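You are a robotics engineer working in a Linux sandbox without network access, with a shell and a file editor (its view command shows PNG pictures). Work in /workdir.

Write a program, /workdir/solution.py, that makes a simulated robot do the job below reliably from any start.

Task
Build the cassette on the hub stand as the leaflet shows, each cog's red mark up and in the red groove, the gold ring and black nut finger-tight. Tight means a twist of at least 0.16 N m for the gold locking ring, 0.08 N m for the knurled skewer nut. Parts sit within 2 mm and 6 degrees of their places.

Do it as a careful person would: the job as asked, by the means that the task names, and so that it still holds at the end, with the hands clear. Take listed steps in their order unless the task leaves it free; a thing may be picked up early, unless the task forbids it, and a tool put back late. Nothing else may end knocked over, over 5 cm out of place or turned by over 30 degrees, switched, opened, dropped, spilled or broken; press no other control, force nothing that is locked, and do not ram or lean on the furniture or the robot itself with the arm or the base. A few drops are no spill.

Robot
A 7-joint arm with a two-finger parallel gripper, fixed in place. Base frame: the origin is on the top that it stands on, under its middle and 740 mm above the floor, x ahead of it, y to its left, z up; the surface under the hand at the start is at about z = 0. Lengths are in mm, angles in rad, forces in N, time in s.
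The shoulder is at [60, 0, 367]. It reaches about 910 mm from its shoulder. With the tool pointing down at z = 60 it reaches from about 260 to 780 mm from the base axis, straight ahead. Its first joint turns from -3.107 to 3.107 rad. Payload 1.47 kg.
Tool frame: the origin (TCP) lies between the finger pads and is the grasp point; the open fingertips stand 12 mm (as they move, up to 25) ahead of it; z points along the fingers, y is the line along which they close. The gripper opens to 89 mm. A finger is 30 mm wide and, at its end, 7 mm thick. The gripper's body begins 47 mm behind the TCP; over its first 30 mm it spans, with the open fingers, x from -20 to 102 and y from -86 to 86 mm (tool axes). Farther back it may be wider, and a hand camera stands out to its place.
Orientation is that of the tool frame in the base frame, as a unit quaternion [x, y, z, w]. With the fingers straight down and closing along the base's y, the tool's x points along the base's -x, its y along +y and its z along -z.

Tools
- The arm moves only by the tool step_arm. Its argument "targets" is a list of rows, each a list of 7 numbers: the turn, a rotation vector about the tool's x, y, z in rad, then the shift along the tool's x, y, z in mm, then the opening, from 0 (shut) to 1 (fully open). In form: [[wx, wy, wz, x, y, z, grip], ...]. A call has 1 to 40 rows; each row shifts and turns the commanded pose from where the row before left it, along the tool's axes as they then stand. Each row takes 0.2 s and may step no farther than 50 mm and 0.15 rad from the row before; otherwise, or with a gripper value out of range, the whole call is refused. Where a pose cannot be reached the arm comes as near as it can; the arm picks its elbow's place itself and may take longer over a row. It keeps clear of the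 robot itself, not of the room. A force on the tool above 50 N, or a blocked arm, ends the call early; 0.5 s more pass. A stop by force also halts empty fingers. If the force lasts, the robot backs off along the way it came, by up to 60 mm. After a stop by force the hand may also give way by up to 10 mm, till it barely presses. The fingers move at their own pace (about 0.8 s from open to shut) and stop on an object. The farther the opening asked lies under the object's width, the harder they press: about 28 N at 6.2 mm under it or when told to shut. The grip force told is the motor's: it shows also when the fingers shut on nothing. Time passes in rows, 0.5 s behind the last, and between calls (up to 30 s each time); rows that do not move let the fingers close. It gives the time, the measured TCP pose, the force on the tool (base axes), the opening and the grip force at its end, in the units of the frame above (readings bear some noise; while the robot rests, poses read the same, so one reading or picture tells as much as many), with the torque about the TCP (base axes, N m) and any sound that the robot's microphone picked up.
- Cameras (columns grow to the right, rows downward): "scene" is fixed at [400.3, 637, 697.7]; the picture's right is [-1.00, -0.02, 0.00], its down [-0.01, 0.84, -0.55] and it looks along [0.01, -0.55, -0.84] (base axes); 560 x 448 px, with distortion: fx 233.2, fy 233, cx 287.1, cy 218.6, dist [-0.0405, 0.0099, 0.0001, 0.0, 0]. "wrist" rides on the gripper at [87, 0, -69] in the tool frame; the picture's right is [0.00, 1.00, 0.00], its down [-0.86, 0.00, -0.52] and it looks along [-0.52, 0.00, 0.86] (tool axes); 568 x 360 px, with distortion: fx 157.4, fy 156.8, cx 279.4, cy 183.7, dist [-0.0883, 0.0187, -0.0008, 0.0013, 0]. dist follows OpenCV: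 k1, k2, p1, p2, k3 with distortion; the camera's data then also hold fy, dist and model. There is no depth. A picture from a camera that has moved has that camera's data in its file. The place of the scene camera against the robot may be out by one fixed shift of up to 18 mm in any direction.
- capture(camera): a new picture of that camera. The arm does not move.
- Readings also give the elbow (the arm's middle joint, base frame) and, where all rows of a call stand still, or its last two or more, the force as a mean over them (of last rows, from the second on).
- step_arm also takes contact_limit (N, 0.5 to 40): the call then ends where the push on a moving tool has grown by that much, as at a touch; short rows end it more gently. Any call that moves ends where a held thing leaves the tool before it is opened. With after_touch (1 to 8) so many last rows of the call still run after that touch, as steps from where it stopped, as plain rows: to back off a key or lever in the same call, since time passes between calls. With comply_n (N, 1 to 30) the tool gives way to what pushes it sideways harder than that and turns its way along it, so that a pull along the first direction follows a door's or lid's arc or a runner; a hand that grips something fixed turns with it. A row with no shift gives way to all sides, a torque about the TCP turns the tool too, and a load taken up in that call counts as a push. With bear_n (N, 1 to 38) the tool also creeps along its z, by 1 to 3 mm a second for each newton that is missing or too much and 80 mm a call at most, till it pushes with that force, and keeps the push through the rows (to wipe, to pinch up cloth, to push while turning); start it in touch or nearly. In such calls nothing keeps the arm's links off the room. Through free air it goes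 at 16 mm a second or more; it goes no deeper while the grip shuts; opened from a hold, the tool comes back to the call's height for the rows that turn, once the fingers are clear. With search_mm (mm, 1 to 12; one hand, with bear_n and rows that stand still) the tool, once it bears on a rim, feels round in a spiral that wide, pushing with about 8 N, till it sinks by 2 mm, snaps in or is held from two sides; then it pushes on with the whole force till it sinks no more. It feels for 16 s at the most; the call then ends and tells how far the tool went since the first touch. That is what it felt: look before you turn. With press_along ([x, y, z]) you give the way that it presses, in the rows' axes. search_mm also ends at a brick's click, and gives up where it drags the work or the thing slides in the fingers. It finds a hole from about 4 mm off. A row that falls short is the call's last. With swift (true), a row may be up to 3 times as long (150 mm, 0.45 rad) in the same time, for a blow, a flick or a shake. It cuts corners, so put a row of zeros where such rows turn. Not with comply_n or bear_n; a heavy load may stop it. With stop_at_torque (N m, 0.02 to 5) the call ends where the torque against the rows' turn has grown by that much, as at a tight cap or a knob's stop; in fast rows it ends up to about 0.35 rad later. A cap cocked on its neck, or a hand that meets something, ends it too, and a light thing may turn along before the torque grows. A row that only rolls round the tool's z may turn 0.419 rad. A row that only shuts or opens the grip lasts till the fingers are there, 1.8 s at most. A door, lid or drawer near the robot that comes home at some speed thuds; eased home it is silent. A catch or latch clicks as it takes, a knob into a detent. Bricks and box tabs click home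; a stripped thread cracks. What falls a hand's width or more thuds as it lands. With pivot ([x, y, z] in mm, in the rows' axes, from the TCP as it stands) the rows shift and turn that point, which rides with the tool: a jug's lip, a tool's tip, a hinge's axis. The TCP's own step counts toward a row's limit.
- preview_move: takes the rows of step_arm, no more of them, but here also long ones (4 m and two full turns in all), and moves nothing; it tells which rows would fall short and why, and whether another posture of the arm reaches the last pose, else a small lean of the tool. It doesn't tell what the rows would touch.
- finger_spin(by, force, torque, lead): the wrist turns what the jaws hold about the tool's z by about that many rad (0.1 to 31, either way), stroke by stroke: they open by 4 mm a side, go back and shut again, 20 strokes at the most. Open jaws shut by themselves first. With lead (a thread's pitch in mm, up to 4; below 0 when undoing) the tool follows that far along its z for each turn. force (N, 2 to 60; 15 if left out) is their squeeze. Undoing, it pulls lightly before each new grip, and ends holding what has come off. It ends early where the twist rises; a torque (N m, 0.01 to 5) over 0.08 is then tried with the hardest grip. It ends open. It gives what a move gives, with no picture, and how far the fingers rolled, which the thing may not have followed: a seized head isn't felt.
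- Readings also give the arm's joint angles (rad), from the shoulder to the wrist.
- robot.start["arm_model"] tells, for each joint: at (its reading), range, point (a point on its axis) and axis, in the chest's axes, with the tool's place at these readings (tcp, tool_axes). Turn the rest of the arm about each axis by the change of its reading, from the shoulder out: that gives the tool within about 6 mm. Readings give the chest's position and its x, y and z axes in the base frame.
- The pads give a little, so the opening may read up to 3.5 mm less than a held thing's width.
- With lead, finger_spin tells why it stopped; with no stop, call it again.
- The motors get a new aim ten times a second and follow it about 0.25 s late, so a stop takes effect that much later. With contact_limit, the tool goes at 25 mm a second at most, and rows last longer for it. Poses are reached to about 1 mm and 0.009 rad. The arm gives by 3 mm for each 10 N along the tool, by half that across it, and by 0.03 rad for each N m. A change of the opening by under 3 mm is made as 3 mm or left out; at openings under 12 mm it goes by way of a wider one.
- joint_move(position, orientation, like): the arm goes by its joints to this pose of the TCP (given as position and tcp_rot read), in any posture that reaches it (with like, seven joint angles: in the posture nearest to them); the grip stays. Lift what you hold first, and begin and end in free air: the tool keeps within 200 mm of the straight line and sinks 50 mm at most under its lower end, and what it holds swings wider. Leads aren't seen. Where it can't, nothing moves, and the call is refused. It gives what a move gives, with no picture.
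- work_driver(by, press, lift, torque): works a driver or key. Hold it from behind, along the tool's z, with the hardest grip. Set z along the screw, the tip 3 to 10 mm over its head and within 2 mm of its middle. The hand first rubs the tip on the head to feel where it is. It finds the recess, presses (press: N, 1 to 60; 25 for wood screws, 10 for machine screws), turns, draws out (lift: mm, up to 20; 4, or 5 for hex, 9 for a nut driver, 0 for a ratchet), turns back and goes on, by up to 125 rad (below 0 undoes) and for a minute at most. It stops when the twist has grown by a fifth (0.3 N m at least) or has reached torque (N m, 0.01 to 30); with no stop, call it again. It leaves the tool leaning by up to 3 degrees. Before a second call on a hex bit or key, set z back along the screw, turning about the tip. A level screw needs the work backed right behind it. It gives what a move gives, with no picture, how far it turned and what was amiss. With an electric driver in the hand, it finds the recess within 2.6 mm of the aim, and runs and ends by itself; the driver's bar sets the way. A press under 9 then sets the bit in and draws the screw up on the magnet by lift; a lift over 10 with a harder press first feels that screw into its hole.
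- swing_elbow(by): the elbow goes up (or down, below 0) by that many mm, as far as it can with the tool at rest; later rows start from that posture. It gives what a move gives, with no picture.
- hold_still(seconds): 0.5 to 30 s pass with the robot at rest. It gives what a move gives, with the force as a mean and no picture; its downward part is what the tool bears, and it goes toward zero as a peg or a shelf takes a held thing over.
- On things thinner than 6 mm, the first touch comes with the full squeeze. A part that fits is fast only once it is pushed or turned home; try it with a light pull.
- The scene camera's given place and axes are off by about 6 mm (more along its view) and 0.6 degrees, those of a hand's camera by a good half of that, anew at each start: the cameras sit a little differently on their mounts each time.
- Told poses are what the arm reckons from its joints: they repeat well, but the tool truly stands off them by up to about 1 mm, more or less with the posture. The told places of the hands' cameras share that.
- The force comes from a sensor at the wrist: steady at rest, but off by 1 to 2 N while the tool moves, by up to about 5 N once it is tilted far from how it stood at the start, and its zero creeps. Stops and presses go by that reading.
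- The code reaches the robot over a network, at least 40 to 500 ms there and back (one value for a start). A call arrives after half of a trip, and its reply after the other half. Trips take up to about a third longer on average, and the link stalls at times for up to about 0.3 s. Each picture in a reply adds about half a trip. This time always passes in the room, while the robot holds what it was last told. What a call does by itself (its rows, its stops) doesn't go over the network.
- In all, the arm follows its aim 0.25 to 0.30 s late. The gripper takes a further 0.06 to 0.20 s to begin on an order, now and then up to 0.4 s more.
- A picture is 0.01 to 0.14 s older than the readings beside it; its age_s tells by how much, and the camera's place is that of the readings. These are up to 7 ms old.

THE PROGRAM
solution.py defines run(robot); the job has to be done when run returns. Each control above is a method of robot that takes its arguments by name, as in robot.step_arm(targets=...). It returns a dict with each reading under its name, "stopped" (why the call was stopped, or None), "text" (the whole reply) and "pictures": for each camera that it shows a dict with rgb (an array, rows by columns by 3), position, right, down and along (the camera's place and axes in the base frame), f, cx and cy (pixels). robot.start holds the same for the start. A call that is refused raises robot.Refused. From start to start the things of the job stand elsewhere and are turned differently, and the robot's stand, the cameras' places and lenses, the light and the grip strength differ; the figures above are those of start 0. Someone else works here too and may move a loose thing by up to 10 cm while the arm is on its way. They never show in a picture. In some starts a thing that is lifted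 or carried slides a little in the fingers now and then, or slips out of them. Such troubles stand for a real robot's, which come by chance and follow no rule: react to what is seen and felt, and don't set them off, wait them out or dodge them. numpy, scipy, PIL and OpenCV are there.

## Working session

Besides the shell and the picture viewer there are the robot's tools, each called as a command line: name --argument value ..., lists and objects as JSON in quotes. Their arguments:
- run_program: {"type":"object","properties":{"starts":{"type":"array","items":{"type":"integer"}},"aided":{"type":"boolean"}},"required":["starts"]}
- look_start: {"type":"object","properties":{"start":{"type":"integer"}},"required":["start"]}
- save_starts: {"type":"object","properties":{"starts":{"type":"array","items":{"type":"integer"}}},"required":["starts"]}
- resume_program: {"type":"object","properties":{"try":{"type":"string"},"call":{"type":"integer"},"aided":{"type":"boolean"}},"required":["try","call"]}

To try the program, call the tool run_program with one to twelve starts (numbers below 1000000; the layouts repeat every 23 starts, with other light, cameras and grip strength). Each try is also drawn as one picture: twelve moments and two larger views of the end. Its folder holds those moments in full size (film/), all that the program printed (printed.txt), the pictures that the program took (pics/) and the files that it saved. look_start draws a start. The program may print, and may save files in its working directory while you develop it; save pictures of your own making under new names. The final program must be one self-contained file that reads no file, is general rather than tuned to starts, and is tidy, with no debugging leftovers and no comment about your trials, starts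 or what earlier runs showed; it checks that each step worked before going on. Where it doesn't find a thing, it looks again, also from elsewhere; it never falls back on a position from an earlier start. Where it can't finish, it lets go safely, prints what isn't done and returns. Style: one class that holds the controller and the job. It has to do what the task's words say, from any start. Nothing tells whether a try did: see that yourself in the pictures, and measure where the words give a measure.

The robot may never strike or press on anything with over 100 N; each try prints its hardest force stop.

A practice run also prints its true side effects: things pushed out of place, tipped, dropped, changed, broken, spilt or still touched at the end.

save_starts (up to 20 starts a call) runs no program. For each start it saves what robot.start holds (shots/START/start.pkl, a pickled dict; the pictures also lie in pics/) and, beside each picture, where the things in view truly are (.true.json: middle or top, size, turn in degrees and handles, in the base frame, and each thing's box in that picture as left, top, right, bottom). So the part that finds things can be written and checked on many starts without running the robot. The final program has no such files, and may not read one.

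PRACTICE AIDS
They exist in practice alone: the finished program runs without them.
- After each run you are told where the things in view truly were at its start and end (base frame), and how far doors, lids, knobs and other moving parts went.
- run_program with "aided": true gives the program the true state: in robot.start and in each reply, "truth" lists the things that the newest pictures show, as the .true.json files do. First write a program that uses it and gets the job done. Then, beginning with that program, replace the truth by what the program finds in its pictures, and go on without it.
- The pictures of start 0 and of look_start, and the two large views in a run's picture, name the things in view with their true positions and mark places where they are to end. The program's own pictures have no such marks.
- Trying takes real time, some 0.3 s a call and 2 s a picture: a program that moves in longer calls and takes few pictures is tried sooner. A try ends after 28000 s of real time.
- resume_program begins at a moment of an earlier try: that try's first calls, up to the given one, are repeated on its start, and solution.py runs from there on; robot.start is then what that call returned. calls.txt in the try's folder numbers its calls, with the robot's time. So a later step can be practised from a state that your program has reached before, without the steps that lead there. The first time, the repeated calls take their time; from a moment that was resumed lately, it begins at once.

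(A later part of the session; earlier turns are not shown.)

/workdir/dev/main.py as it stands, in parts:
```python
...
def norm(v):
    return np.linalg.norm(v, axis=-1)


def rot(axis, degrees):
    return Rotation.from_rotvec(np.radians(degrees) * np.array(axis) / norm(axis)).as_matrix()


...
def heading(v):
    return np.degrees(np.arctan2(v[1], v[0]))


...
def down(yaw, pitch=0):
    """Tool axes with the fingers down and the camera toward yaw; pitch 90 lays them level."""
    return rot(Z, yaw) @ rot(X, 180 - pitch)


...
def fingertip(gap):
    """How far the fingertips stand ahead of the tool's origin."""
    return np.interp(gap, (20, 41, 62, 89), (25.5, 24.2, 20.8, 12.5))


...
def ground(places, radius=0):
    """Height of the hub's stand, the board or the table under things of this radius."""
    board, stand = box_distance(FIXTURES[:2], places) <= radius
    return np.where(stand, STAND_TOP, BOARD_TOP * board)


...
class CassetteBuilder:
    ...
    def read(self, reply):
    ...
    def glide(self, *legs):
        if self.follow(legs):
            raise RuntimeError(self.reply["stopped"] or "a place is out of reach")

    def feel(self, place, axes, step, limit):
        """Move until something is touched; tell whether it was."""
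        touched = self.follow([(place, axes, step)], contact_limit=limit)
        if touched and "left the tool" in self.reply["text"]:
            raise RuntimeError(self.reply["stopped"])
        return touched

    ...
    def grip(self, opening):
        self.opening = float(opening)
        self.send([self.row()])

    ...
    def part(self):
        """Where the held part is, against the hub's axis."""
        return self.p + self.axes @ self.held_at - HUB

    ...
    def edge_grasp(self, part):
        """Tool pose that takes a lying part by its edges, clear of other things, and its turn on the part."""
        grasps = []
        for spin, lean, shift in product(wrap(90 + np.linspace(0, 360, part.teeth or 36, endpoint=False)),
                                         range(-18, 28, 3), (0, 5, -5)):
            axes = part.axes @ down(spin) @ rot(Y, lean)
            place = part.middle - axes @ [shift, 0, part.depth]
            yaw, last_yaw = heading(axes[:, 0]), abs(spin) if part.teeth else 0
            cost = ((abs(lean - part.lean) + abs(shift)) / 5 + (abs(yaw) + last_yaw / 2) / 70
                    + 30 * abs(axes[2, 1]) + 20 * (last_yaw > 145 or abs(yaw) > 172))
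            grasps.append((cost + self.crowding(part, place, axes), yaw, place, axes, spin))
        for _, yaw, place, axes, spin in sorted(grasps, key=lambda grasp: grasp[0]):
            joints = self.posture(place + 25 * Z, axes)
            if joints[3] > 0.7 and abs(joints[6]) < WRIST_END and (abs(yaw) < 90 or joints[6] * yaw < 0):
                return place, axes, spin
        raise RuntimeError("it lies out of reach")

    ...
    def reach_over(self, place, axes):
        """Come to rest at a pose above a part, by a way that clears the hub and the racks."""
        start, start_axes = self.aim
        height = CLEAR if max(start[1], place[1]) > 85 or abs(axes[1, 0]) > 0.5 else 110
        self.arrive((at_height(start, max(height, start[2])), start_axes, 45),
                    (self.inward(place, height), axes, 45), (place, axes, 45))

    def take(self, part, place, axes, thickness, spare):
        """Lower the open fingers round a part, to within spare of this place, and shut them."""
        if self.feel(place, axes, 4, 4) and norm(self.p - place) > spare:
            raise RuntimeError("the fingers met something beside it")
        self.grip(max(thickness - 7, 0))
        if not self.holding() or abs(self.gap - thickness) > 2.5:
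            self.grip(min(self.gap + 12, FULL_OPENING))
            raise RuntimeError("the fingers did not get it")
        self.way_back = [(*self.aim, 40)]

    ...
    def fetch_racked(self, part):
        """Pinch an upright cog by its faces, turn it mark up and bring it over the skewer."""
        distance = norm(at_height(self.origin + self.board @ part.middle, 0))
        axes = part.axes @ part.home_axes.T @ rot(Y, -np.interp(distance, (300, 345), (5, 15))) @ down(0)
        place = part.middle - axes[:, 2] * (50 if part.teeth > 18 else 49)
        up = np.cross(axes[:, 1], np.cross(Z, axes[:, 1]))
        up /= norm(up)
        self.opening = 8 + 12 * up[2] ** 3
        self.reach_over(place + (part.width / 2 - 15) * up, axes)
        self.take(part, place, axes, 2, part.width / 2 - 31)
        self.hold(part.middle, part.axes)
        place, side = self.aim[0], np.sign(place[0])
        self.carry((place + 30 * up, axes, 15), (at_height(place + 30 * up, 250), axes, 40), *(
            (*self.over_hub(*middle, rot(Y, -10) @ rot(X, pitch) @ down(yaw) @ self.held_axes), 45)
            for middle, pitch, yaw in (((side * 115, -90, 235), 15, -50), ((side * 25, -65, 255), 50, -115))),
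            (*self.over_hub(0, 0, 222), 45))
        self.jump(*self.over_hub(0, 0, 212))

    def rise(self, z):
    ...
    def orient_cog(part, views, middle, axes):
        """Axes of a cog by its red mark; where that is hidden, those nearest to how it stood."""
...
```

```bash
cd /workdir && sed -n 800,1200p dev/main.py; cat dev/wrap.py; cat dev/e4.py; cat tmp/b4.sh tmp/r.sh tmp/l.sh
```

```text
    def stroke(self, part, torque):
        """Grip the part and turn it as far as the wrist goes; tell whether it took this torque."""
        slack = self.twist
        self.grip(part.width - 7)
        loose = 9
        while self.holding() and self.joints[6] < WRIST_END - 0.3:
            if loose > 5:
                self.send(self.roll(WRIST_END - self.joints[6], THREAD_PITCH), stop_at_torque=0.7 * torque)
                loose = 0
            elif self.send(self.roll(0.12, THREAD_PITCH) + [self.row()]):
                break
            if self.twist - slack >= torque:
                return True
            loose += self.twist - slack < torque / 2
        return False

    def screw(self, part, torque, height, lowest):
        """Run the part between the open fingers down its thread until it is tight in two grips."""
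        self.arrive((at_height(HUB, height), down(0), 5))
        back, was_tight = -np.pi / 2, False
        for _ in range(18):
            self.opening = part.width + 10
            self.send([self.row()] + self.roll(back))
            place = at_height(HUB, max(height, lowest))
            for _ in range(3):
                if norm(self.p - place) > 1.2 or abs(self.p[2] - place[2]) > 0.7:
                    self.glide((self.aim[0] + 0.7 * (place - self.p), down(heading(self.axes[:, 0])), 5))
            start = self.joints[6]
            tight = self.stroke(part, torque)
            if tight and was_tight:
                return
            height -= THREAD_PITCH * (self.joints[6] - start) / (2 * np.pi)
            back, was_tight = max(-WRIST_END - self.joints[6], -2 if tight else -6), tight
        raise RuntimeError(f"{part.name} does not get tight")

    def finish(self, part):
        """Let a mounted part go, seat or tighten it, and bring the hand clear."""
        self.let_go(part)
        if part.teeth == 14:
            self.press_home(part.under + STACK_PITCH)
        elif part.teeth == 12:
            self.floor = self.press_home(part.under + STACK_PITCH)
        elif part.kind == "ring":
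            self.screw(part, 0.22, self.floor + 3.5, self.floor + 2.3)
            self.let_go(part)
        elif part.kind == "nut":
            self.screw(part, 0.13, 209, 204)
            self.let_go(part)

    # ------------------------------------------------------------ loose parts

    @staticmethod
    def spot_nut(views):
        """Places of small dark things that stand on wood, the likeliest first."""
        places = bench_places(2, 10)
        total, count = 0, 0.3
        for view in views:
            red, blue = (blur(channel(view, k), 0.8) for k in (0, 2))
            around, warmth = (np.sort([sample(image, view, places + ray * 22) for ray in spokes(12)], 0)
                              for image in (red, red - blue))
            within = np.max([sample(red, view, places + ray * 5) for ray in spokes(6)], 0)
            seen = in_sight(view, places)
            wood = warmth[3] > np.median(warmth[6][seen & (ground(places) > 0)]) - 0.12
            for z, radius in ((20, 45), (50, 40), (85, 40), (SEAT + 4, 76), (170, 30)):
                crossing = places + (view.at - places) * (z - 20) / (view.at[2] - 20)
                seen &= norm((crossing - HUB)[..., :2]) > radius
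            total, count = total + (around[2] - within) * seen * wood, count + seen
        return best_places(places, total / count * (box_distance(FIXTURES[2:], places).min(0) > 4), 0.15, 21)

    @staticmethod
    def measure_nut(view, middle):
        """Middle of the nut's outline near this place, and whether that is a black blob on wood."""
        wood = blur(3.5 * channel(view, 0) - 2.5 * channel(view, 2), 0.8)
        sight = (view.at - middle) / norm(view.at - middle)
        rays = Rotation.align_vectors([sight], [Z])[0].apply(spokes(48))
        tries = at_height(middle, BOARD_TOP + 10) + grid(24, 1)
        contrast = (np.sort(sample(wood, view, tries + rays * 15))[:, 12]
                    - np.sort(sample(wood, view, tries + rays * 7))[:, 40])
        middle, reach = tries[contrast.argmax(), 0], np.arange(5, 19, 0.1)
        for _ in range(3):
            profile = sample(wood, view, middle + rays[:, None] * reach[:, None])
            radius = reach[gaussian_filter1d(profile, 6, axis=1, order=1, mode="nearest").argmax(1)]
            fit = least_squares(lambda shift: spokes(48)[:24, :2] @ shift - (radius[:24] - radius[24:]) / 2,
                                [0, 0], loss="soft_l1", f_scale=0.2)
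            middle = middle + fit.x @ rays[[0, 12]]
        for z in (STAND_TOP, BOARD_TOP, 0):
            middle = view.at + (middle - view.at) * (z + 10 - view.at[2]) / (middle - view.at)[2]
            if ground(middle, 1) >= z:
                break
        return middle, contrast.max() > 0.62 and 9 < np.median(radius) < 13

    @staticmethod
    def outline(part, views, poses):
        """How well the hole, rim and teeth of a part show at poses (x, y, z, tilt about x, about y).

        Gives the scores, the axes of the poses and, as complex numbers, the phases of the teeth.
        """
        axes = Rotation.from_euler("XY", poses[:, 3:], degrees=True).as_matrix()
        middles, radius, hole = poses[:, None, :3], part.width / 2, 12.2 if part.kind == "ring" else 17.3
        rays = spokes(4 * part.teeth or 24) @ axes.transpose(0, 2, 1)
        few = rays[:, ::rays.shape[1] // 24]
        score, phase = 0, np.zeros(len(poses))
        for view in views:
            image = tint(view)
            through, inner, outer, beyond = (sample(image, view, middles + few * r) for r in (
                hole - 1.7, hole + 1.6, radius - (6.5 if part.teeth else 1.5), radius + 1.7))
            seen = in_sight(view, middles + few * radius)
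            steps = np.tanh(np.abs([through - inner, outer - beyond, outer - np.roll(outer, 1, 1)]) / 0.3)
            score = score + ((steps[0] + steps[1] - steps[2]) * seen).mean(1)
            if part.teeth:
                flanks = (middles + rays * (radius - 3)).reshape(len(poses), part.teeth, 4, 3)
                shades = (sample(image, view, flanks) * in_sight(view, flanks[:, :, :1])).mean(1)
                ripple = shades[:, :2] - shades[:, 2:]
                score = score + 2 * np.tanh(norm(ripple) / 0.3)
                phase = phase + (ripple * ((outer - beyond) * seen).mean(1, keepdims=True).conj()).real @ [1, 1j]
        return score / len(views), axes, phase

    def spot_round(self, part, views):
        """Places where a spacer, a cog or the ring may lie, the likeliest first."""
        places = bench_places(3, part.foot + 4)
        score = self.outline(part, views, np.pad(places.reshape(-1, 3), ((0, 0), (0, 2))))[0]
        for other in self.left:
            if other is not part and not other.racked:
                score *= norm(places - other.middle).ravel() > 18
        return best_places(places, score.reshape(places.shape[:2]), 0.5, 15)

    def fit_pose(self, part, views, guess, spread):
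        """Score, middle and axes of the best pose near a guess; on a cog the x axis runs through a tooth."""
        random = np.random.default_rng(0)
        poses = guess + random.uniform(-1, 1, (15000, 5)) * spread
        scale = vec(1, 1, 1, 115 / part.width, 115 / part.width)
        for size in np.geomspace(4, 0.15, 14):
            slope = np.sqrt(1 - np.prod(np.cos(np.radians(poses[:, 3:])), 1) ** 2)
            poses[:, 2] = np.maximum(poses[:, 2], ground(poses, -10) - 1)
            raised = poses + np.outer(slope * part.width / 2, [0, 0, 1, 0, 0])
            score, axes, phase = self.outline(part, views, raised)
            order = np.argsort(-score)[:int(10 + 40 * size)]
            poses = np.r_[poses[order], poses[random.choice(order, 1200)] + random.normal(0, size * scale, (1200, 5))]
        best = order[0]
        return score[best], raised[best, :3], axes[best] @ rot(Z, np.angle(phase[best], True) / max(part.teeth, 1))

    @staticmethod
    def orient_cog(part, views, middle, axes):
        """Axes of a cog by its red mark; where that is hidden, those nearest to how it stood."""
        choices = np.array([axes @ rot(X, flip) @ rot(Z, (tooth + 0.5) * 360 / part.teeth)
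                            for flip in (0, 180) for tooth in range(part.teeth)])
        marks, shown = middle - 20.5 * choices[:, :, 1], 0
        for view in views:
            red = sample(blur(channel(view, 0) - channel(view, 1), 0.8), view, marks)
            facing = choices[:, :, 2] @ (view.at - middle) > 0.3 * norm(view.at - middle)
            shown = shown + np.maximum(red - np.median(red) - 0.07, 0) * facing * in_sight(view, marks)
        axes = choices[(shown + 0.01 * (choices * part.home_axes).sum((1, 2))).argmax()]
        if not shown.any() and abs(axes[2, 2]) > 0.8:
            raise RuntimeError("it lies on its face")
        return axes

    def locate(self, part, near):
        """Look at a ring-shaped part from three sides and note its pose; tell whether it is there."""
        views, in_rack = [], part.teeth > 14 and abs(near[0] - part.home[0]) < 30
        for yaw in (-80, 0, 80):
            y, z = (20, 125) if near[1] < 140 else (min(near[1], 250) + min(yaw, 0), 215)
            self.glide((vec(np.clip(near[0], -200, 170), y, z), down(yaw), 45))
            self.grip(FULL_OPENING)
            views.append(self.look())
        self.glide((at_height(self.p, CLEAR), down(0), 45))
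        if in_rack:
            score, middle, axes = self.fit_pose(part, views, vec(near[0], near[1] + 20, 20, 75, 0), (25, 65, 10, 85, 8))
        else:
            score, middle, axes = self.fit_pose(part, views, vec(*near, 0, 0), (12, 12, 12, 25, 25))
        if score < 0.9:
            return False
        part.axes = self.orient_cog(part, views, middle, axes) if part.teeth else axes
        normal = part.axes[:, 2]
        slope = norm(normal[:2])
        part.racked = part.teeth > 14 and slope > 0.6
        on_peg = not part.racked and norm(middle - part.home) < 4
        if slope < 0.11 or on_peg:
            part.axes, slope = Rotation.align_vectors([Z], [normal])[0].as_matrix() @ part.axes, 0
        resting = ground(middle) + part.foot + slope * part.width / 2
        if part.racked:
            part.middle = middle
        elif part.width > 80:
            raise RuntimeError("it lies flat and is too wide for the fingers")
        elif on_peg:
            part.middle = part.home
        else:
            part.middle, part.lean = at_height(middle, resting if middle[2] < resting + 4 else middle[2]), 0
        return True

    def locate_nut(self, part, near):
        """Look at the nut closely and note its place; tell whether it is there."""
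        part.middle = near
        place, axes, _ = self.edge_grasp(part)
        self.jump(self.inward(place, 270), axes)
        self.arrive((place + 45 * Z, axes, 45))
        part.middle, sound = self.measure_nut(self.look(), near)
        self.withdraw()
        return sound

    def find(self, part):
        """Look for a part whose place is not known."""
        self.jump(LOOKOUT, down(-90))
        if part.teeth > 14 and self.locate(part, part.home):
            return
        views = []
        for x in (130, -130):
            self.glide((vec(x, 90, 260), down(-90), 45))
            views.append(self.look())
        if part.kind == "nut":
            found = any(self.locate_nut(part, near) for near in self.spot_nut(views)[:4])
        else:
            found = any(self.locate(part, near) for near in self.spot_round(part, views)[:3])
        if not found:
            raise RuntimeError("it is not in sight")

    # -------------------------------------------------------------------- job

    def stand_down(self):
        """Set down what the fingers hold, or else just let it go, and bring the hand clear."""
        self.aim = (self.p, self.axes)
        with suppress(RuntimeError, self.robot.Refused):
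            if self.holding() and self.way_back:
                self.put_back(self.left[0])
        with suppress(RuntimeError, self.robot.Refused):
            if self.holding():
                self.grip(min(self.gap + 8, FULL_OPENING))
            self.withdraw()

    def build(self):
        try:
            self.survey()
            while self.left:
                self.mount(self.left[0])
                self.finish(self.left[0])
                self.left.pop(0)
        except (RuntimeError, self.robot.Refused) as trouble:
            print(f"Stopped: {trouble}. Not done:", ", ".join(part.name for part in self.left))
        self.stand_down()


def run(robot):
    CassetteBuilder(robot).build()


import pickle, sys, traceback, copy
np.set_printoptions(suppress=True,linewidth=200)
LOG=open('log.txt','w'); STATES=open('states.pkl','wb'); _print=print
def log(*a): _print(*a,file=LOG,flush=True)
def print(*a): log('PRINT',*a)
def fm(v,n=1): return '('+' '.join(f'{x:.{n}f}' for x in v)+')'
SKIP=('time','position','tcp_rot','force','wrist_torque','finger_gap','grasp_force','joint angles','elbow','chest position','chest axes','mean force',"joints allow a turn about the tool's z of")
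HOMES=[p.home for p in kit()]+[vec(-95,70,25)]
class Dev(CassetteBuilder):
    n=0; truth=None; tag=''
    def restore(s,run,n):
        f=open(f'/workdir/runs/{run}/states.pkl','rb')
        while True:
            try: d=pickle.load(f)
            except EOFError: break
            if d['n']>n: break
            s.__dict__.update(d)
        CassetteBuilder.read(s,s.reply); return s
    def read(s,o):
        new=o is not getattr(s,'reply',None); super().read(o)
        if not new: return
        s.n+=1
        pickle.dump({k:v for k,v in s.__dict__.items() if k not in('robot','reply','truth')},STATES); STATES.flush()
        st=[f.name for f in traceback.extract_stack()[:-1] if f.name not in('send','follow','glide','arrive')]
        near=norm(s.part()[:2])<26 and s.holding() and 'screw' not in st
        log(s.n,f"{o['time']:.0f}s",'/'.join(st[-2:]) if st[-1] in('feel','grip','jump','search') else st[-1],('H' if near else 'P')+fm(s.part() if near else s.p),'e'+fm(s.p-s.aim[0]) if norm(s.p-s.aim[0])<9 and not o['stopped'] else '','F'+fm(s.force),f'T{s.twist:.2f} q7 {s.joints[6]:.1f}' if 'screw' in st else '','g',o['finger_gap'],'STOP' if o['stopped'] else '',*[l.replace('the commanded pose is now the measured one','=M')[:150] for l in o['text'].split('\n') if l.split(':')[0] not in SKIP and 'as much as was asked' not in l])
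    def picture(s,camera='wrist'):
        o=s.robot.capture(camera=camera); s.n+=1; s.truth=o.get('truth'); r=o['pictures'][camera]
        pickle.dump(dict(raw=r,camera=camera,fit=s.fit,p=s.p,R=s.axes,truth=s.truth,gap=s.gap,tag=s.tag,by=traceback.extract_stack()[-3].name),open(f'p{s.n:03d}.pkl','wb')); return r
    def things(s,name):
        return [(t,(np.array(t['centre'])-s.origin)@s.board) for t in s.truth or [] if name in t['name']]
    def tru(s,zmin=110,cam='wrist',name=''):
        if 'truth' not in s.robot.start: return
        s.picture(cam)
        for t,c in s.things(name):
            if c[2]>zmin: log('   TRUE',t['name'].replace(' tooth cog',''),fm(c-HUB),'yaw',round(wrap(t['yaw']-s.fit[8]),1),'tilt',t['tilt'],t['foot_top_z'],'mine',fm(s.part()),*['hub'+fm((c-HUB)[:2]) for t,c in s.things('hub stand')])
    def survey(s):
        super().survey(); log('fit',fm(s.fit,3))
    def feel_centre(s,z,play):
        s.tru(s.part()[2]-9); o=super().feel_centre(z,play); log('OFFSET',fm(o[:2])); return o
    def feel_depth(s,part):
        h=s.held_at; super().feel_depth(part); log('DEPTH',round((s.held_at-h)[2],1))
    def mount(s,part):
        log('==',part.name); s.tag=part.name; super().mount(part)
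    def finish(s,part):
        super().finish(part)
        if part.kind in('ring','nut'): s.tru(160)
    def find(s,part):
        super().find(part); log('FOUND',fm(part.middle),'n',fm(part.axes[:,2],2),'mark',fm(-part.axes[:,1],2),[t['name'][:9]+fm(c)+f" yaw {wrap(t['yaw']-s.fit[8]):.0f} tilt {t['tilt']}" for t,c in s.things('') if norm(c-part.middle)<15])
def run(robot): Dev(robot).build()
def _bm(s,a,b):
    m=CassetteBuilder.board_move(a,b); log('MOVE',fm(m,2)); return m
Dev.board_move=_bm
def _fp(s,*a):
    r=CassetteBuilder.fit_pose(s,*a); log('FIT',round(r[0],2),fm(r[1]),fm(r[2][:,2],2)); return r
Dev.fit_pose=_fp

class Exp(Dev):
    drop=None
    def carry(s,*legs):
        if s.drop is None: return super().carry(*legs)
        rows=[]; s.send=lambda r,**k: rows.extend(r); s.follow(legs); del s.send
        d=np.cumsum([norm(r[3:6]) for r in rows]); k=int(np.searchsorted(d,s.drop)); s.drop=None
        o=s.opening; s.opening=s.gap+6; rows=rows[:k+3]
        for r in rows[k:]: r[6]=s.opening/FULL_OPENING
        s.send(rows); s.opening=o; s.way_back=[]; raise RuntimeError('let fall')
def run(robot):
    s=Exp(robot); rng=np.random.default_rng(abs(int(robot.start['position'][0]*100))+SEED); s.survey(); K=list(s.left); C={p.teeth:p for p in K}
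    jobs=[K[2*rng.integers(7)],C[32],C[28],C[rng.choice([24,21])],C[rng.choice([14,14,12])]]
    for i,p in enumerate(jobs):
        p.under=SEAT+2*i
        s.drop=rng.uniform(40,170) if p.racked else rng.uniform(60,220)
        try: s.mount(p); s.let_go(p); log('RES ok',p.name)
        except (RuntimeError,robot.Refused) as e: log('RES FAIL',p.name,e); s.stand_down()
        s.left=[q for q in s.left if q is not p]
    s.stand_down(); s.tru(110)
#!/bin/bash
cd /workdir; (sed 's/        for _ in range(5):/        for _ in range(3):/' dev/main.py; cat dev/wrap.py dev/e4.py; echo SEED=$1) > solution.py
#!/bin/bash
cd /workdir; date; for r in runs/$1_*; do echo $r; grep -E "PRINT|ERR|RES|FOUND|FIT${2}" $r/log.txt | grep -v "let fall" | sed -e 's/PRINT Trouble with/T/; s/-tooth cog/T/g' | cut -c1-135; done
#!/bin/bash
# usage: l.sh run from-pattern [to-pattern]
sed -n "/== .*$2/,/== .*${3:-ZZZ}/p" runs/$1/log.txt | grep -v -E "survey|/jump|reach_over|let_go|withdraw|feel_centre|feel_depth H" | sed -e 's/stopped in row [0-9]*: //' -e 's/mount_//; s/the tool went since the first touch//; s/  */ /g' | cut -c1-150
```

```bash
cd /workdir && ls runs | tail -8; tmp/l.sh 030_start1 spacer 32 | head -60
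```

```text
029_start7
029_start8
030_start1
030_start35
030_start37
030_start4
030_start5
030_start7
== spacer 3
14 21s track/grip P(0.2 79.9 259.7) e(0.2 -0.1 -0.3) F(-0.3 -0.1 0.1) g 88.8 
MOVE (0.00 0.00 0.00)
18 29s take/feel P(-80.3 0.1 40.9) e(-0.4 0.1 -0.0) F(-0.3 -0.1 0.2) g 52.0 
19 31s take/grip P(-80.2 0.1 40.8) e(-0.3 0.1 -0.1) F(-0.2 0.0 0.2) g 41.2 
20 35s carry P(-21.3 143.8 236.8) F(0.1 -0.2 -0.3) g 47.2 heard: thud
PRINT Trouble with spacer 3: let fall
21 36s mount/grip P(-21.2 143.8 236.8) e(0.1 0.0 0.0) F(-0.1 0.0 0.1) g 34.4 
24 42s track/grip P(-0.1 80.0 259.7) e(-0.1 -0.0 -0.3) F(-0.2 0.0 0.1) g 88.8 
MOVE (-0.11 -0.03 -0.01)
28 48s find P(129.8 90.2 259.4) e(-0.2 0.2 -0.6) F(-0.2 -0.0 0.2) g 88.8 
30 50s find P(-130.4 90.2 260.4) e(-0.4 0.2 0.4) F(-0.2 -0.6 0.1) g 88.8 
32 52s locate P(-36.9 19.9 124.7) e(0.1 -0.1 -0.3) F(0.2 -0.4 0.5) g 88.8 
33 53s locate/grip P(-37.3 20.2 124.6) e(-0.3 0.2 -0.4) F(0.0 -0.0 0.2) g 88.8 
35 56s locate P(-37.4 20.0 125.0) e(-0.4 0.0 0.0) F(-0.2 0.1 0.3) g 88.8 
36 57s locate/grip P(-37.0 19.6 125.4) e(0.0 -0.4 0.4) F(-0.1 0.0 0.3) g 88.8 
38 59s locate P(-36.8 20.0 125.2) e(0.2 0.0 0.2) F(0.0 -0.1 0.2) g 88.8 
39 60s locate/grip P(-36.8 19.9 125.1) e(0.2 -0.1 0.1) F(-0.1 -0.0 0.2) g 88.8 
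41 63s locate P(-37.7 19.6 240.4) e(-0.9 -0.3 0.4) F(-0.1 -0.0 0.3) g 88.8 
FIT 1.64 (-39.9 101.0 12.1) (0.01 -0.03 1.00)
FOUND (-39.9 101.0 13.5) n (0.00 0.00 1.00) mark (0.00 -1.00 0.00) ['cog space(-39.6 101.2 14.0) yaw -1 tilt 0']
43 71s take/feel P(-39.6 95.3 38.2) F(-0.2 -0.1 1.3) g 52.0 STOP
PRINT Trouble with spacer 3: the fingers met something beside it
44 72s mount/grip P(-39.6 95.3 38.2) e(0.0 0.0 0.0) F(-0.1 -0.2 0.8) g 52.0 
47 76s track/grip P(0.0 80.1 259.9) e(0.0 0.1 -0.1) F(0.0 0.1 0.2) g 88.8 
MOVE (-0.19 0.17 0.01)
51 83s find P(129.9 89.3 259.6) e(-0.1 -0.7 -0.4) F(0.5 0.1 0.4) g 88.8 
53 85s find P(-130.5 90.2 259.6) e(-0.5 0.2 -0.4) F(0.1 0.1 0.3) g 88.8 
55 87s locate P(-36.9 19.5 124.9) e(0.1 -0.5 -0.1) F(0.4 0.0 0.3) g 88.8 
56 88s locate/grip P(-37.1 20.2 124.9) e(-0.1 0.2 -0.1) F(0.0 0.0 0.2) g 88.8 
58 90s locate P(-37.2 19.9 124.8) e(-0.2 -0.1 -0.2) F(-0.3 -0.2 -0.1) g 88.8 
59 91s locate/grip P(-37.0 19.4 124.9) e(0.0 -0.6 -0.1) F(-0.1 0.1 0.1) g 88.8 
61 94s locate P(-36.6 20.6 124.8) e(0.4 0.6 -0.2) F(0.2 -0.3 0.2) g 88.8 
62 95s locate/grip P(-37.0 20.8 124.6) e(-0.0 0.8 -0.4) F(-0.2 -0.1 0.1) g 88.8 
64 98s locate P(-36.9 21.2 239.8) e(0.1 0.4 -0.2) F(-0.2 -0.0 0.2) g 88.8 
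FIT 1.64 (-39.8 100.9 12.4) (0.02 -0.03 1.00)
FOUND (-39.8 100.9 13.5) n (0.00 -0.00 1.00) mark (0.00 -1.00 -0.00) ['cog space(-39.6 101.2 14.0) yaw -1 tilt 0']
66 106s take/feel P(-39.7 96.0 38.0) F(-0.5 -0.0 0.6) g 52.0 STOP
PRINT Trouble with spacer 3: the fingers met something beside it
67 107s mount/grip P(-39.6 96.0 38.1) e(0.1 0.0 0.1) F(-0.3 0.0 0.5) g 52.0 
RES FAIL spacer 3 spacer 3 could not be fitted
== the 32-tooth cog
```

```bash
cd /workdir && for r in runs/030_*; do echo $r; grep -B5 "did not get it" $r/log.txt | grep -E "take|FOUND|PRINT" | sed -e 's/stopped in row [0-9]*: //; s/  */ /g' | cut -c1-130; done
```

```text
runs/030_start1
FOUND (-183.1 168.1 52.5) n (-0.20 -0.91 -0.36) mark (-0.00 -0.37 0.93) ['twenty on(-183.2 168.0 54.0) yaw 169 tilt 109']
186 300s take/feel P(-191.7 151.1 98.5) e(-0.1 -0.6 -0.4) F(0.2 -0.4 -0.5) g 17.6 
187 305s take/grip P(-191.3 150.4 98.4) e(0.3 -1.3 -0.5) F(0.6 -3.0 -0.2) g 9.6 
188 306s take/grip P(-191.6 151.9 98.5) e(-0.0 0.2 -0.4) F(0.3 -1.1 -0.1) g 22.1 
PRINT Trouble with the 21-tooth cog: the fingers did not get it
FOUND (-182.6 168.9 52.0) n (-0.19 -0.90 -0.39) mark (0.00 -0.40 0.92) ['twenty on(-182.2 169.0 54.0) yaw 169 tilt 111']
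207 338s take/feel P(-190.9 151.2 97.4) e(0.1 0.3 -0.5) F(0.3 -0.2 -0.3) g 17.6 
208 344s take/grip P(-190.4 149.8 97.6) e(0.7 -1.1 -0.3) F(0.3 -2.8 0.3) g 9.6 
209 345s take/grip P(-190.9 150.9 97.5) e(0.1 -0.0 -0.4) F(0.5 -1.4 -0.2) g 22.1 
PRINT Trouble with the 21-tooth cog: the fingers did not get it
runs/030_start35
FOUND (202.4 219.3 84.4) n (-0.01 -0.86 -0.51) mark (-0.09 -0.51 0.86) ['thirty tw(202.8 218.5 84.0) yaw 177 tilt 120']
86 184s take/feel P(189.1 194.2 126.2) e(-0.1 -0.5 0.3) F(-0.0 -0.4 0.2) g 16.1 stops so far: 1, the hardest at 50 N
87 190s take/grip P(189.9 193.8 126.5) e(0.7 -0.9 0.6) F(0.3 -2.2 0.4) g 8.1 stops so far: 1, the hardest at 50 N
88 192s take/grip P(189.1 194.3 126.4) e(-0.2 -0.4 0.5) F(0.2 -0.6 0.4) g 20.1 stops so far: 1, the hardest at 50 N
PRINT Trouble with the 32-tooth cog: the fingers did not get it
FOUND (-205.2 220.5 76.9) n (-0.01 -0.82 -0.57) mark (-0.09 -0.57 0.82) ['twenty ei(-205.2 220.3 76.0) yaw 177 tilt 124']
149 325s take/feel P(-218.6 193.4 116.3) e(-0.5 0.3 -0.4) F(-0.7 -0.6 0.4) g 14.9 stops so far: 1, the hardest at 50 N
150 331s take/grip P(-217.7 192.8 117.0) e(0.4 -0.3 0.3) F(1.0 -2.1 0.9) g 6.8 stops so far: 1, the hardest at 50 N
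151 333s take/grip P(-218.3 193.4 116.8) e(-0.2 0.3 0.1) F(0.2 -0.8 0.5) g 18.9 stops so far: 1, the hardest at 50 N
PRINT Trouble with the 28-tooth cog: the fingers did not get it
runs/030_start37
FOUND (-205.8 220.5 74.7) n (0.00 -0.82 -0.57) mark (-0.09 -0.57 0.82) ['twenty ei(-205.8 221.0 76.0) yaw 178 tilt 124']
167 278s take/feel P(-215.6 192.7 113.9) e(-0.3 0.2 -1.0) F(-0.6 -0.2 0.6) g 14.0 
168 283s take/grip P(-215.1 192.2 114.5) e(0.3 -0.2 -0.4) F(1.0 -1.2 2.2) g 7.6 
169 284s take/grip P(-215.6 193.0 114.3) e(-0.2 0.6 -0.6) F(0.1 -0.2 1.1) g 19.4 
PRINT Trouble with the 28-tooth cog: the fingers did not get it
FOUND (-207.2 178.2 59.9) n (-0.00 -0.76 -0.64) mark (-0.10 -0.64 0.76) ['twenty on(-206.7 178.3 62.0) yaw 177 tilt 128']
229 397s take/feel P(-220.2 146.5 97.7) e(0.0 -0.6 0.9) F(-0.5 -1.5 2.4) g 14.0 
230 402s take/grip P(-219.8 145.0 98.6) e(0.4 -2.2 1.8) F(0.1 -3.5 4.5) g 11.2 
231 404s take/grip P(-219.8 144.4 99.0) e(0.4 -2.7 2.2) F(-0.2 -0.1 0.8) g 23.8 out of reach, approached as far as the arm can: ro
PRINT Trouble with the 21-tooth cog: the fingers did not get it
FOUND (-208.0 178.1 59.3) n (0.00 -0.77 -0.64) mark (-0.10 -0.64 0.76) ['twenty on(-207.5 179.0 62.0) yaw 177 tilt 128']
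250 438s take/feel P(-220.7 145.5 96.9) F(-0.9 -0.3 0.7) g 13.7 STOP
251 443s take/grip P(-219.7 143.8 99.7) e(1.0 -1.6 2.8) F(0.7 -2.5 4.0) g 10.1 
252 445s take/grip P(-219.9 143.8 99.9) e(0.8 -1.6 3.0) F(-0.6 -0.3 0.9) g 22.0 
PRINT Trouble with the 21-tooth cog: the fingers did not get it
runs/030_start4
FOUND (-205.2 220.5 75.5) n (-0.01 -0.82 -0.57) mark (-0.09 -0.57 0.82) ['twenty ei(-205.6 220.3 76.0) yaw 177 tilt 124']
165 306s take/feel P(-217.7 192.5 115.5) e(0.6 -0.5 0.3) F(-0.9 -1.0 -0.7) g 14.8 
166 311s take/grip P(-217.4 192.2 115.9) e(0.9 -0.8 0.7) F(0.1 -2.7 -0.3) g 7.6 
167 312s take/grip P(-218.0 192.1 115.6) e(0.3 -0.9 0.4) F(-0.6 -1.2 -0.5) g 19.2 
PRINT Trouble with the 28-tooth cog: the fingers did not get it
runs/030_start5
FOUND (-206.5 220.9 76.2) n (-0.01 -0.82 -0.57) mark (-0.10 -0.57 0.82) ['twenty ei(-206.9 220.9 76.0) yaw 177 tilt 124']
155 297s take/feel P(-212.1 192.5 117.2) e(0.2 0.0 0.2) F(0.3 0.6 -0.4) g 14.4 
156 303s take/grip P(-211.5 191.8 118.3) e(0.7 -0.6 1.3) F(1.0 -0.2 2.7) g 5.1 
157 305s take/grip P(-211.7 191.8 118.4) e(0.5 -0.7 1.4) F(0.5 0.4 -0.1) g 17.3 
PRINT Trouble with the 28-tooth cog: the fingers did not get it
183 354s take/feel P(192.1 205.2 110.6) e(-0.0 0.2 0.0) F(-0.2 0.2 -0.3) g 20.3 
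184 360s take/grip P(192.2 205.8 111.0) e(0.1 0.8 0.4) F(0.7 2.4 0.8) g 5.5 
185 361s take/grip P(192.0 204.9 111.2) e(-0.0 -0.1 0.6) F(0.3 0.8 -0.2) g 17.3 
PRINT Trouble with the 24-tooth cog: the fingers did not get it
runs/030_start7
FOUND (-207.4 220.9 75.3) n (0.00 -0.83 -0.56) mark (-0.09 -0.56 0.82) ['twenty ei(-207.7 220.6 76.0) yaw 177 tilt 124']
128 289s take/feel P(-219.6 193.5 115.1) e(0.7 -0.2 -0.0) F(0.4 0.0 0.3) g 15.1 
129 295s take/grip P(-218.8 192.8 116.1) e(1.5 -0.9 1.0) F(1.7 -1.4 1.2) g 7.2 
130 296s take/grip P(-220.1 193.4 114.7) e(0.2 -0.3 -0.4) F(1.0 0.0 0.8) g 18.7 
PRINT Trouble with the 28-tooth cog: the fingers did not get it
215 481s take/feel P(198.5 78.5 39.9) F(-0.4 -0.7 0.5) g 70.8 STOP
216 483s take/grip P(200.5 78.4 45.0) e(2.0 -0.1 5.1) F(0.2 -1.2 3.4) g 50.9 
217 485s take/grip P(201.1 77.4 44.9) e(2.6 -1.1 5.0) F(-0.4 0.0 -0.2) g 62.9 
PRINT Trouble with the 14-tooth cog: the fingers did not get it
FOUND (200.0 80.0 21.0) n (0.00 -0.00 1.00) mark (-0.44 -0.90 -0.00) ['fourteen (199.0 80.8 21.0) yaw -26 tilt 0']
240 537s take/feel P(199.9 77.4 40.8) e(0.6 -2.0 1.7) F(-0.6 -1.7 2.1) g 71.3 
241 540s take/grip P(198.9 79.0 38.6) F(-0.5 -1.1 3.4) g 54.5 STOP the held thing left the tool; =M
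242 542s take/grip P(198.8 78.9 38.2) e(-0.2 -0.1 -0.4) F(-0.2 0.0 -0.1) g 66.5 
PRINT Trouble with the 14-tooth cog: the fingers did not get it
FOUND (193.2 84.5 21.2) n (-0.23 0.15 0.96) mark (-0.43 -0.90 0.04) ['fourteen (194.4 84.7 21.0) yaw -25 tilt 15']
265 594s take/feel P(187.9 91.4 38.7) e(0.8 -0.3 1.2) F(-1.6 -0.1 1.1) g 71.3 
266 597s take/grip P(189.3 92.0 43.4) F(-2.9 0.3 5.2) g 48.0 STOP the held thing left the tool; =M
267 598s take/grip P(188.2 91.9 40.5) e(-1.1 -0.1 -2.9) F(-1.4 -0.1 0.6) g 60.0 
PRINT Trouble with the 14-tooth cog: the fingers did not get it
```

```bash
cd /workdir && for s in 4 37; do tmp/l.sh 030_start$s spacer 32 | grep -E "FIT|FOUND|PRINT|take|RES|TRUE"; done; grep -n -B6 -m1 "hardest at" runs/030_start35/log.txt | cut -c1-220; cat tmp/show.py; cat tmp/nutfit.py | head -30; cat tmp/loc.py | head -50
```

```text
18 37s take/feel P(-154.2 -0.2 40.5) e(-0.0 -0.2 -0.4) F(-0.1 -0.1 0.0) g 52.0 
19 39s take/grip P(-154.3 0.1 41.7) e(-0.1 0.1 0.8) F(0.1 0.3 0.1) g 41.2 
PRINT Trouble with spacer 2: let fall
FIT 1.29 (-94.6 69.6 28.9) (0.04 -0.04 1.00)
FOUND (-94.6 69.6 28.9) n (-0.00 -0.00 1.00) mark (0.00 -1.00 -0.00) ['gold lock(-95.6 70.3 25.0) yaw 0 tilt 0']
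43 80s take/feel P(-94.6 69.5 46.0) e(-0.0 -0.1 -0.4) F(-0.1 -0.3 0.2) g 52.0 
44 85s take/grip P(-94.5 69.4 46.2) e(0.1 -0.2 -0.2) F(-0.0 -0.4 0.3) g 40.0 
 TRUE cog spacer (-9.8 -17.8 222.0) yaw 0.5 tilt 90 [199.0, 245.0] mine (0.6 0.4 218.6)
 TRUE gold locking ring (-1.3 1.0 215.0) yaw 14.5 tilt 2 [210.0, 221.0] mine (0.6 0.4 218.6)
PRINT Trouble with spacer 2: its hole is not round the skewer
FIT 1.3 (-95.5 69.8 29.0) (0.05 -0.03 1.00)
FOUND (-95.5 69.8 29.0) n (-0.00 -0.00 1.00) mark (0.00 -1.00 0.00) ['gold lock(-95.6 70.3 25.0) yaw 4 tilt 0']
78 144s take/feel P(-95.3 69.9 46.0) e(0.2 0.1 -0.5) F(-0.1 -0.8 0.2) g 52.0 
79 146s take/grip P(-95.4 69.9 46.2) e(0.1 0.1 -0.3) F(-0.0 -0.9 0.3) g 39.2 
 TRUE gold locking ring (-0.3 0.9 215.0) yaw 13.5 tilt 0 [210.0, 220.0] mine (-0.0 0.2 218.6)
PRINT Trouble with spacer 2: its hole is not round the skewer
RES FAIL spacer 2 spacer 2 could not be fitted
18 30s take/feel P(76.0 -0.1 41.0) e(-0.1 -0.1 0.1) F(-0.4 0.2 0.4) g 51.8 
19 32s take/grip P(76.1 0.2 40.9) e(-0.0 0.2 -0.0) F(-0.4 0.5 0.3) g 41.0 
PRINT Trouble with spacer 5: let fall
FIT 1.44 (-94.9 69.8 28.2) (0.03 -0.03 1.00)
FOUND (-94.9 69.8 28.2) n (-0.00 0.00 1.00) mark (0.00 -1.00 0.00) ['gold lock(-95.3 70.1 25.0) yaw -0 tilt 0']
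43 71s take/feel P(-93.9 69.1 46.1) e(1.0 -0.7 0.4) F(-0.2 0.4 0.1) g 51.8 
44 72s take/grip P(-94.0 69.2 46.1) e(0.9 -0.6 0.4) F(-0.2 0.3 0.3) g 38.9 
 TRUE gold locking ring (-0.7 -0.2 216.0) yaw 9.5 tilt 0 [211.0, 221.0] mine (-0.0 -0.2 219.3)
PRINT Trouble with spacer 5: its hole is not round the skewer
FIT 1.45 (-95.0 69.7 28.4) (0.03 -0.03 1.00)
FOUND (-95.0 69.7 28.4) n (0.00 -0.00 1.00) mark (0.00 -1.00 -0.00) ['gold lock(-95.3 70.1 25.0) yaw -0 tilt 0']
79 127s take/feel P(-94.5 70.0 45.2) e(0.5 0.3 -0.7) F(-0.1 0.1 0.3) g 51.8 
80 129s take/grip P(-94.5 69.9 45.3) e(0.5 0.2 -0.6) F(-0.1 0.1 0.4) g 38.9 
 TRUE gold locking ring (-0.7 -0.2 216.0) yaw 8.5 tilt 0 [211.0, 221.0] mine (-0.2 -0.1 219.1)
PRINT Trouble with spacer 5: its hole is not round the skewer
RES FAIL spacer 5 spacer 5 could not be fitted
33-39 76s locate/grip P(2.5 20.0 124.9) e(0.5 -0.0 -0.1) F(0.2 0.3 -0.0)  g 88.7 
34-41 80s locate P(1.5 20.3 239.7) e(-1.0 0.3 -0.3) F(-0.2 0.3 -0.5)  g 88.7 
35-FIT 1.27 (0.2 107.0 20.5) (0.01 -0.40 0.91)
36-FOUND (0.2 107.0 21.8) n (0.01 -0.40 0.91) mark (0.00 -0.91 -0.40) ['cog space(1.1 106.9 21.0) yaw 1 tilt 23']
37-42 86s reach_over P(0.5 100.0 59.7) e(0.2 0.1 -0.1) F(-0.1 -0.1 0.0)  g 52.1 
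38-43 89s take/feel P(0.4 99.9 40.5)  F(0.1 -0.9 0.8)  g 52.1 STOP
39:44 91s take/grip P(-0.2 99.0 42.1)  F(0.7 -1.0 2.8)  g 41.2 STOP stops so far: 1, the hardest at 50 N stopped in row 1: the force on the tool passed its limit at 50 N (the readings are from after the stop); =M
import pickle,sys,cv2,numpy as np
# usage: show.py scale cols run/pNNN ...
s=float(sys.argv[1]); c=int(sys.argv[2])
ims=[]
for f in sys.argv[3:]:
    im=pickle.load(open(f'runs/{f}.pkl','rb'))['raw']['rgb']; im=cv2.resize(im,(int(568*s),int(360*s)),interpolation=cv2.INTER_CUBIC); ims.append(im)
while len(ims)%c: ims.append(ims[0]*0)
cv2.imwrite('tmp/m.png',np.vstack([np.hstack(ims[i:i+c]) for i in range(0,len(ims),c)])[...,::-1])
exec(open('dev/main.py').read())
import pickle,glob,sys
np.set_printoptions(suppress=True,linewidth=200)
def pics(run): return [pickle.load(open(f,'rb')) for f in sorted(glob.glob(f'{run}/p[0-9]*.pkl'))]
def true(p,name): return [(np.array(t['centre'])-vec(*p['fit'][6:8],0))@rot(Z,p['fit'][8]) for t in p['truth'] or [] if name in t['name']]
def measure(view,middle):
    red=channel(view,0); rays=spokes(48)
    tries=middle+grid(16,1)
    middle=tries[(sample(red,view,tries+rays*16)-sample(red,view,tries+rays*7.5)).mean(1).argmax(),0]
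    reach=np.arange(5,19,.1)
    for _ in range(3):
        prof=sample(red,view,middle+rays[:,None]*reach[:,None])
        edge=gaussian_filter1d(prof,6,axis=1,order=1,mode='nearest')
        r=reach[edge.argmax(1)]
        odd=(r[:24]-r[24:])/2
        d=least_squares(lambda d:rays[:24,:2]@d-odd,[0,0],loss='soft_l1',f_scale=.2).x
        middle=middle+at_height(d,0)
    return middle,np.percentile(r,[10,50,90]).round(1)
if __name__=='__main__':
  for run in sys.argv[1:]:
    P=[p for p in pics(run) if p['tag']=='the nut']
    T=[c for p in P[:3] for c in true(p,'nut')] or [vec(-108,231,22)]
    v=make_view(P[2]['raw'],P[2]['fit']); m,r=measure(v,T[0]+[3,2,0]); print(run,((m-T[0])@P[2]['R']).round(2),r)
__name__='x'
exec(open('tmp/nutfit.py').read())
import time
N={'fourteen':14,'twelve':12,'sixteen':16,'eighteen':18,'twenty one':21,'twenty four':24,'twenty eight':28,'thirty two':32}
def tint(view):
    return blur(channel(view,1),.6)+2j*blur(channel(view,0)-channel(view,2),.9)
def outline(part,views,poses):
    rays=spokes(4*part.teeth or 48)
    axes=Rotation.from_euler('xy',poses[:,3:],degrees=True).as_matrix() if not part.racked else Rotation.from_euler('XY',poses[:,3:],degrees=True).as_matrix()
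    ways=rays@axes.transpose(0,2,1); r=part.width/2; hole=12.2 if part.kind=='ring' else 17.3
    score=0; wave=[]
    k=len(rays)//24
    for view,image in views:
        at=lambda rad,w=ways[:,::k]: poses[:,None,:3]+w*rad
        a,b,c,d=(sample(image,view,at(q)) for q in (hole-1.7,hole+1.6,r-(6.5 if part.teeth else 1.5),r+1.7))
        seen=in_sight(view,at(r))
        rough=abs(c-np.roll(c,1,1))
        score=score+((np.tanh(abs(a-b)/.3)+np.tanh(abs(c-d)/.3)-np.tanh(rough/.3))*seen).mean(1)
        if part.teeth:
            p=at(r-3,ways); t=sample(image,view,p).reshape(len(poses),-1,4); sn=in_sight(view,p[:,::4])
            u,v=((t[...,0]-t[...,2])*sn).mean(1),((t[...,1]-t[...,3])*sn).mean(1)
            score=score+2*np.tanh(np.hypot(abs(u),abs(v))/.3)
            s=np.conj(((c-d)*seen).mean(1)); wave.append((u*s).real+1j*(v*s).real)
    return score/len(views),axes,sum(wave)
def fit(part,views,centre,spread,seed=0):
    rng=np.random.default_rng(seed); views=[(v,tint(v)) for v in views]
    poses=centre+rng.uniform(-1,1,(12000,5))*spread
    if part.racked: poses[:,2]+=part.width/2*abs(np.sin(np.radians(poses[:,3])))
    for size in np.geomspace(4,.15,14):
        sc,axes,w=outline(part,views,poses); o=np.argsort(-sc)[:int(10+40*size)]
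        best=poses[o]
        poses=np.r_[best,best[rng.integers(len(best),size=1200)]+rng.normal(size=(1200,5))*size*[1,1,1,*[115/part.width]*2]]
    return best[0],axes[o[0]],sc[o[0]],np.angle(w[o[0]],deg=True)/part.teeth if part.teeth else 0
def redness(views,m,axes):
    pts=m+spokes(180)@axes.T*21
    s=sum(sample(blur(channel(v,0)-channel(v,1),.8),v,pts)*in_sight(v,pts) for v in views)/len(views); s-=np.median(s)
    return 2*s.argmax(),s.max()
K=kit(); C={p.teeth:p for p in K}
def cases(pat):
  for r in sorted(glob.glob(pat)):
    P=pics(r)
    for tag in dict.fromkeys(p['tag'] for p in P if p['tag'][:5]=='close'):
        n=tag[6:]; Q=[p for p in P if p['tag']==tag]; O=[p for p in P if p['tag']=='over']
        T=[(t,true(dict(p,truth=[t]),'')[0]) for p in O+Q for t in p['truth'] if n in t['name']]
        t,c=[x for x in T if n!='spacer' or norm(x[1]-PEGS).min()>4][-1]
        part=C[N[n]] if n in N else K[0] if n=='spacer' else K[-2]
        yield r,n,part,t,c,Q,O,P
if 'loc' in sys.argv[0]:
  for r,n,part,t,c,Q,O,P in cases('runs/02[89]_*'):
    if (sys.argv[1]=='r')!=part.racked: continue
```

```bash
cd /workdir && cp dev/main.py dev/main_v3.py && python - <<'E'
s=open('dev/main.py').read()
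def rep(a,b):
    global s
    assert s.count(a)==1,a
    s=s.replace(a,b)
rep('''                                         range(-18, 28, 3), (0, 5, -5)):
            axes = part.axes @ down(spin) @ rot(Y, lean)
            place = part.middle - axes @ [shift, 0, part.depth]
            yaw, last_yaw = heading(axes[:, 0]), abs(spin) if part.teeth else 0
            cost = ((abs(lean - part.lean) + abs(shift)) / 5 + (abs(yaw) + last_yaw / 2) / 70
                    + 30 * abs(axes[2, 1]) + 20 * (last_yaw > 145 or abs(yaw) > 172))
''','''                                         range(-18, 28, 3), (0, 5, -5, 10, -10)):
            axes = part.axes @ down(spin) @ rot(Y, lean)
            place = part.middle - axes @ [shift, 0, part.depth]
            tips = place + corners @ axes.T
            sunk = max(0, *(ground(tips) - tips[:, 2]))
            place = place + sunk * Z
            yaw, last_yaw = heading(axes[:, 0]), abs(spin) if part.teeth else 0
            cost = ((abs(lean - part.lean) + abs(shift)) / 5 + (abs(yaw) + last_yaw / 2) / 70
                    + 30 * abs(axes[2, 1]) + 20 * (last_yaw > 145 or abs(yaw) > 172)
                    + 8 * max(0, sunk + part.depth - corners[0, 2]))
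''')
rep('''        grasps = []
        for spin''','''        grasps = []
        corners = np.array([(x, y * part.width, fingertip(part.width)) for x in (-15, 15) for y in (-0.6, 0.6)])
        for spin''')
rep('''        if self.feel(place, axes, 4, 4) and norm(self.p - place) > spare:
            raise RuntimeError("the fingers met something beside it")
        self.grip(max(thickness - 7, 0))
''','''        touched = self.feel(place, axes, 4, 4)
        if touched and norm(self.p - place) > spare:
            raise RuntimeError("the fingers met something beside it")
        if touched:
            self.glide((self.p + (fingertip(thickness) - fingertip(self.gap)) * Z, axes, 4))
        while part.lost and self.opening > max(thickness + 3, 20):
            self.grip(self.opening - 3.2)
        self.grip(max(thickness - 7, 0))
''')
rep('''        self.reach_over(place + (part.width / 2 - 15) * up, axes)
        self.take(part, place, axes, 2, part.width / 2 - 31)
''','''        self.reach_over(place + (part.width / 2 - 15) * up, axes)
        if up[2] < 0.96:
            # It leans on its neighbour: lift it off by its top edge to make room for a finger.
            foot, swing = part.middle - up * part.width / 2, rot(np.cross(up, Z), 15)
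            self.feel(place + (part.width / 2 - 36) * up, axes, 2, 2)
            self.glide((foot + swing @ (self.p - foot), swing @ axes, 4))
            part.middle, place = (foot + swing @ (point - foot) for point in (part.middle, place))
            part.axes, axes, up = swing @ part.axes, swing @ axes, swing @ up
        self.take(part, place, axes, 2, part.width / 2 - 31)
''')
rep('''        if score < 0.9:
            return False
        part.axes = self.orient_cog(part, views, middle, axes) if part.teeth else axes
        normal = part.axes[:, 2]
        slope = norm(normal[:2])
        part.racked''','''        slope = norm(axes[:2, 2])
        if score < (1.6 if part.teeth and slope < 0.6 else 0.95) or any(
                other is not part and norm(other.middle - middle) < 6 for other in self.left):
            return False
        part.axes = self.orient_cog(part, views, middle, axes) if part.teeth else axes
        part.racked''')
rep("Rotation.align_vectors([Z], [normal])","Rotation.align_vectors([Z], [part.axes[:, 2]])")
open('dev/main.py','w').write(s)
E
for r in runs/030_*; do grep -E "^==|FIT|FOUND" $r/log.txt | awk '/^==/{n=$2 $3} /^FIT/{if(f)print f; f=n" "$0} /^FOUND/{print f, "OK"; f=""} END{if(f)print f}'; done | sed 's/the//; s/-tooth//; s/FIT//' | sort | cut -c1-70
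```

```text
12  3.11 (-199.6 80.8 24.0) (0.02 -0.03 1.00) OK
12  3.54 (-179.6 55.6 21.6) (0.19 -0.18 0.96) OK
14  2.69 (164.7 81.7 18.3) (-0.23 0.00 0.97) OK
14  2.9 (201.7 96.3 19.8) (-0.00 0.25 0.97) OK
14  2.91 (187.6 78.1 20.9) (-0.27 -0.05 0.96) OK
14  3.06 (193.2 84.5 19.2) (-0.23 0.15 0.96) OK
14  3.15 (98.7 121.1 19.8) (0.25 0.01 0.97)
14  3.44 (198.7 81.3 20.6) (-0.03 0.02 1.00) OK
21  1.54 (-182.6 168.9 52.0) (-0.19 -0.90 -0.39) OK
21  1.54 (-183.1 168.1 52.5) (-0.20 -0.91 -0.36) OK
21  1.62 (-208.0 178.1 59.3) (0.00 -0.77 -0.64) OK
21  1.65 (-207.2 178.2 59.9) (-0.00 -0.76 -0.64) OK
24  0.75 (219.3 154.9 26.4) (0.13 0.02 0.99)
24  0.75 (219.6 154.6 25.0) (0.18 -0.02 0.98)
24  1.05 (204.2 204.9 61.5) (0.00 -1.00 0.01) OK
24  1.06 (182.5 185.9 37.0) (0.09 -0.04 1.00)
24  1.09 (195.3 182.6 45.1) (0.24 0.00 0.97)
24  1.23 (192.7 92.3 45.2) (0.37 -0.35 0.86)
24  1.24 (192.8 92.1 45.5) (0.37 -0.34 0.87)
24  1.27 (203.8 203.9 77.2) (0.01 -1.00 0.03) OK
28  1.43 (-209.2 251.9 43.1) (0.00 -0.55 -0.84)
28  1.45 (-205.2 220.5 76.9) (-0.01 -0.82 -0.57) OK
28  1.53 (-205.2 220.5 75.5) (-0.01 -0.82 -0.57) OK
28  1.53 (-206.6 251.9 41.0) (-0.01 -0.51 -0.86)
28  1.54 (-205.8 220.5 74.7) (0.00 -0.82 -0.57) OK
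28  1.55 (-206.0 225.2 76.8) (0.00 -0.88 -0.47) OK
28  1.55 (-206.5 220.9 76.2) (-0.01 -0.82 -0.57) OK
28  1.58 (-205.2 251.6 41.4) (-0.03 -0.52 -0.85)
28  1.62 (-206.9 227.5 78.0) (0.00 -0.90 -0.43) OK
28  1.74 (-182.3 251.5 40.8) (0.01 -0.51 -0.86)
28  1.74 (-207.4 220.9 75.3) (0.00 -0.83 -0.56) OK
28  1.77 (-182.4 251.5 41.1) (0.01 -0.51 -0.86)
32  0.83 (228.1 332.6 25.7) (0.01 -0.39 0.92)
32  0.87 (-1.2 208.7 47.1) (-0.21 0.21 0.96)
32  0.91 (230.1 334.4 50.5) (0.32 -0.13 0.94)
32  1.18 (-100.4 71.9 27.1) (0.16 -0.03 0.99)
32  1.4 (204.1 254.7 77.5) (0.01 -1.00 -0.02) OK
32  1.66 (203.7 223.8 85.9) (-0.01 -0.90 -0.43) OK
32  1.67 (202.4 219.3 84.4) (-0.01 -0.86 -0.51) OK
32  2.21 (205.5 266.0 27.1) (0.00 -0.36 -0.93)
32  2.3 (205.5 266.0 26.5) (-0.00 -0.39 -0.92)
32  2.63 (203.6 309.4 17.0) (-0.00 0.23 0.97)
32  2.66 (203.5 309.4 16.9) (0.00 -0.23 -0.97)
32  2.8 (195.4 279.8 22.4) (-0.00 0.31 0.95)
32  2.81 (195.5 279.9 22.4) (0.00 0.31 0.95)
spacer2  1.29 (-94.6 69.6 28.9) (0.04 -0.04 1.00) OK
spacer2  1.3 (-95.5 69.8 29.0) (0.05 -0.03 1.00) OK
spacer2  1.55 (-99.1 71.4 31.2) (0.04 0.02 1.00) OK
spacer3  1.64 (-39.8 100.9 12.4) (0.02 -0.03 1.00) OK
spacer3  1.64 (-39.9 101.0 12.1) (0.01 -0.03 1.00) OK
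spacer4  1.27 (0.2 107.0 20.5) (0.01 -0.40 0.91) OK
spacer5  1.44 (-94.9 69.8 28.2) (0.03 -0.03 1.00) OK
spacer5  1.45 (-95.0 69.7 28.4) (0.03 -0.03 1.00) OK
spacer5  1.6 (68.2 37.4 16.9) (-0.06 0.23 0.97) OK
```

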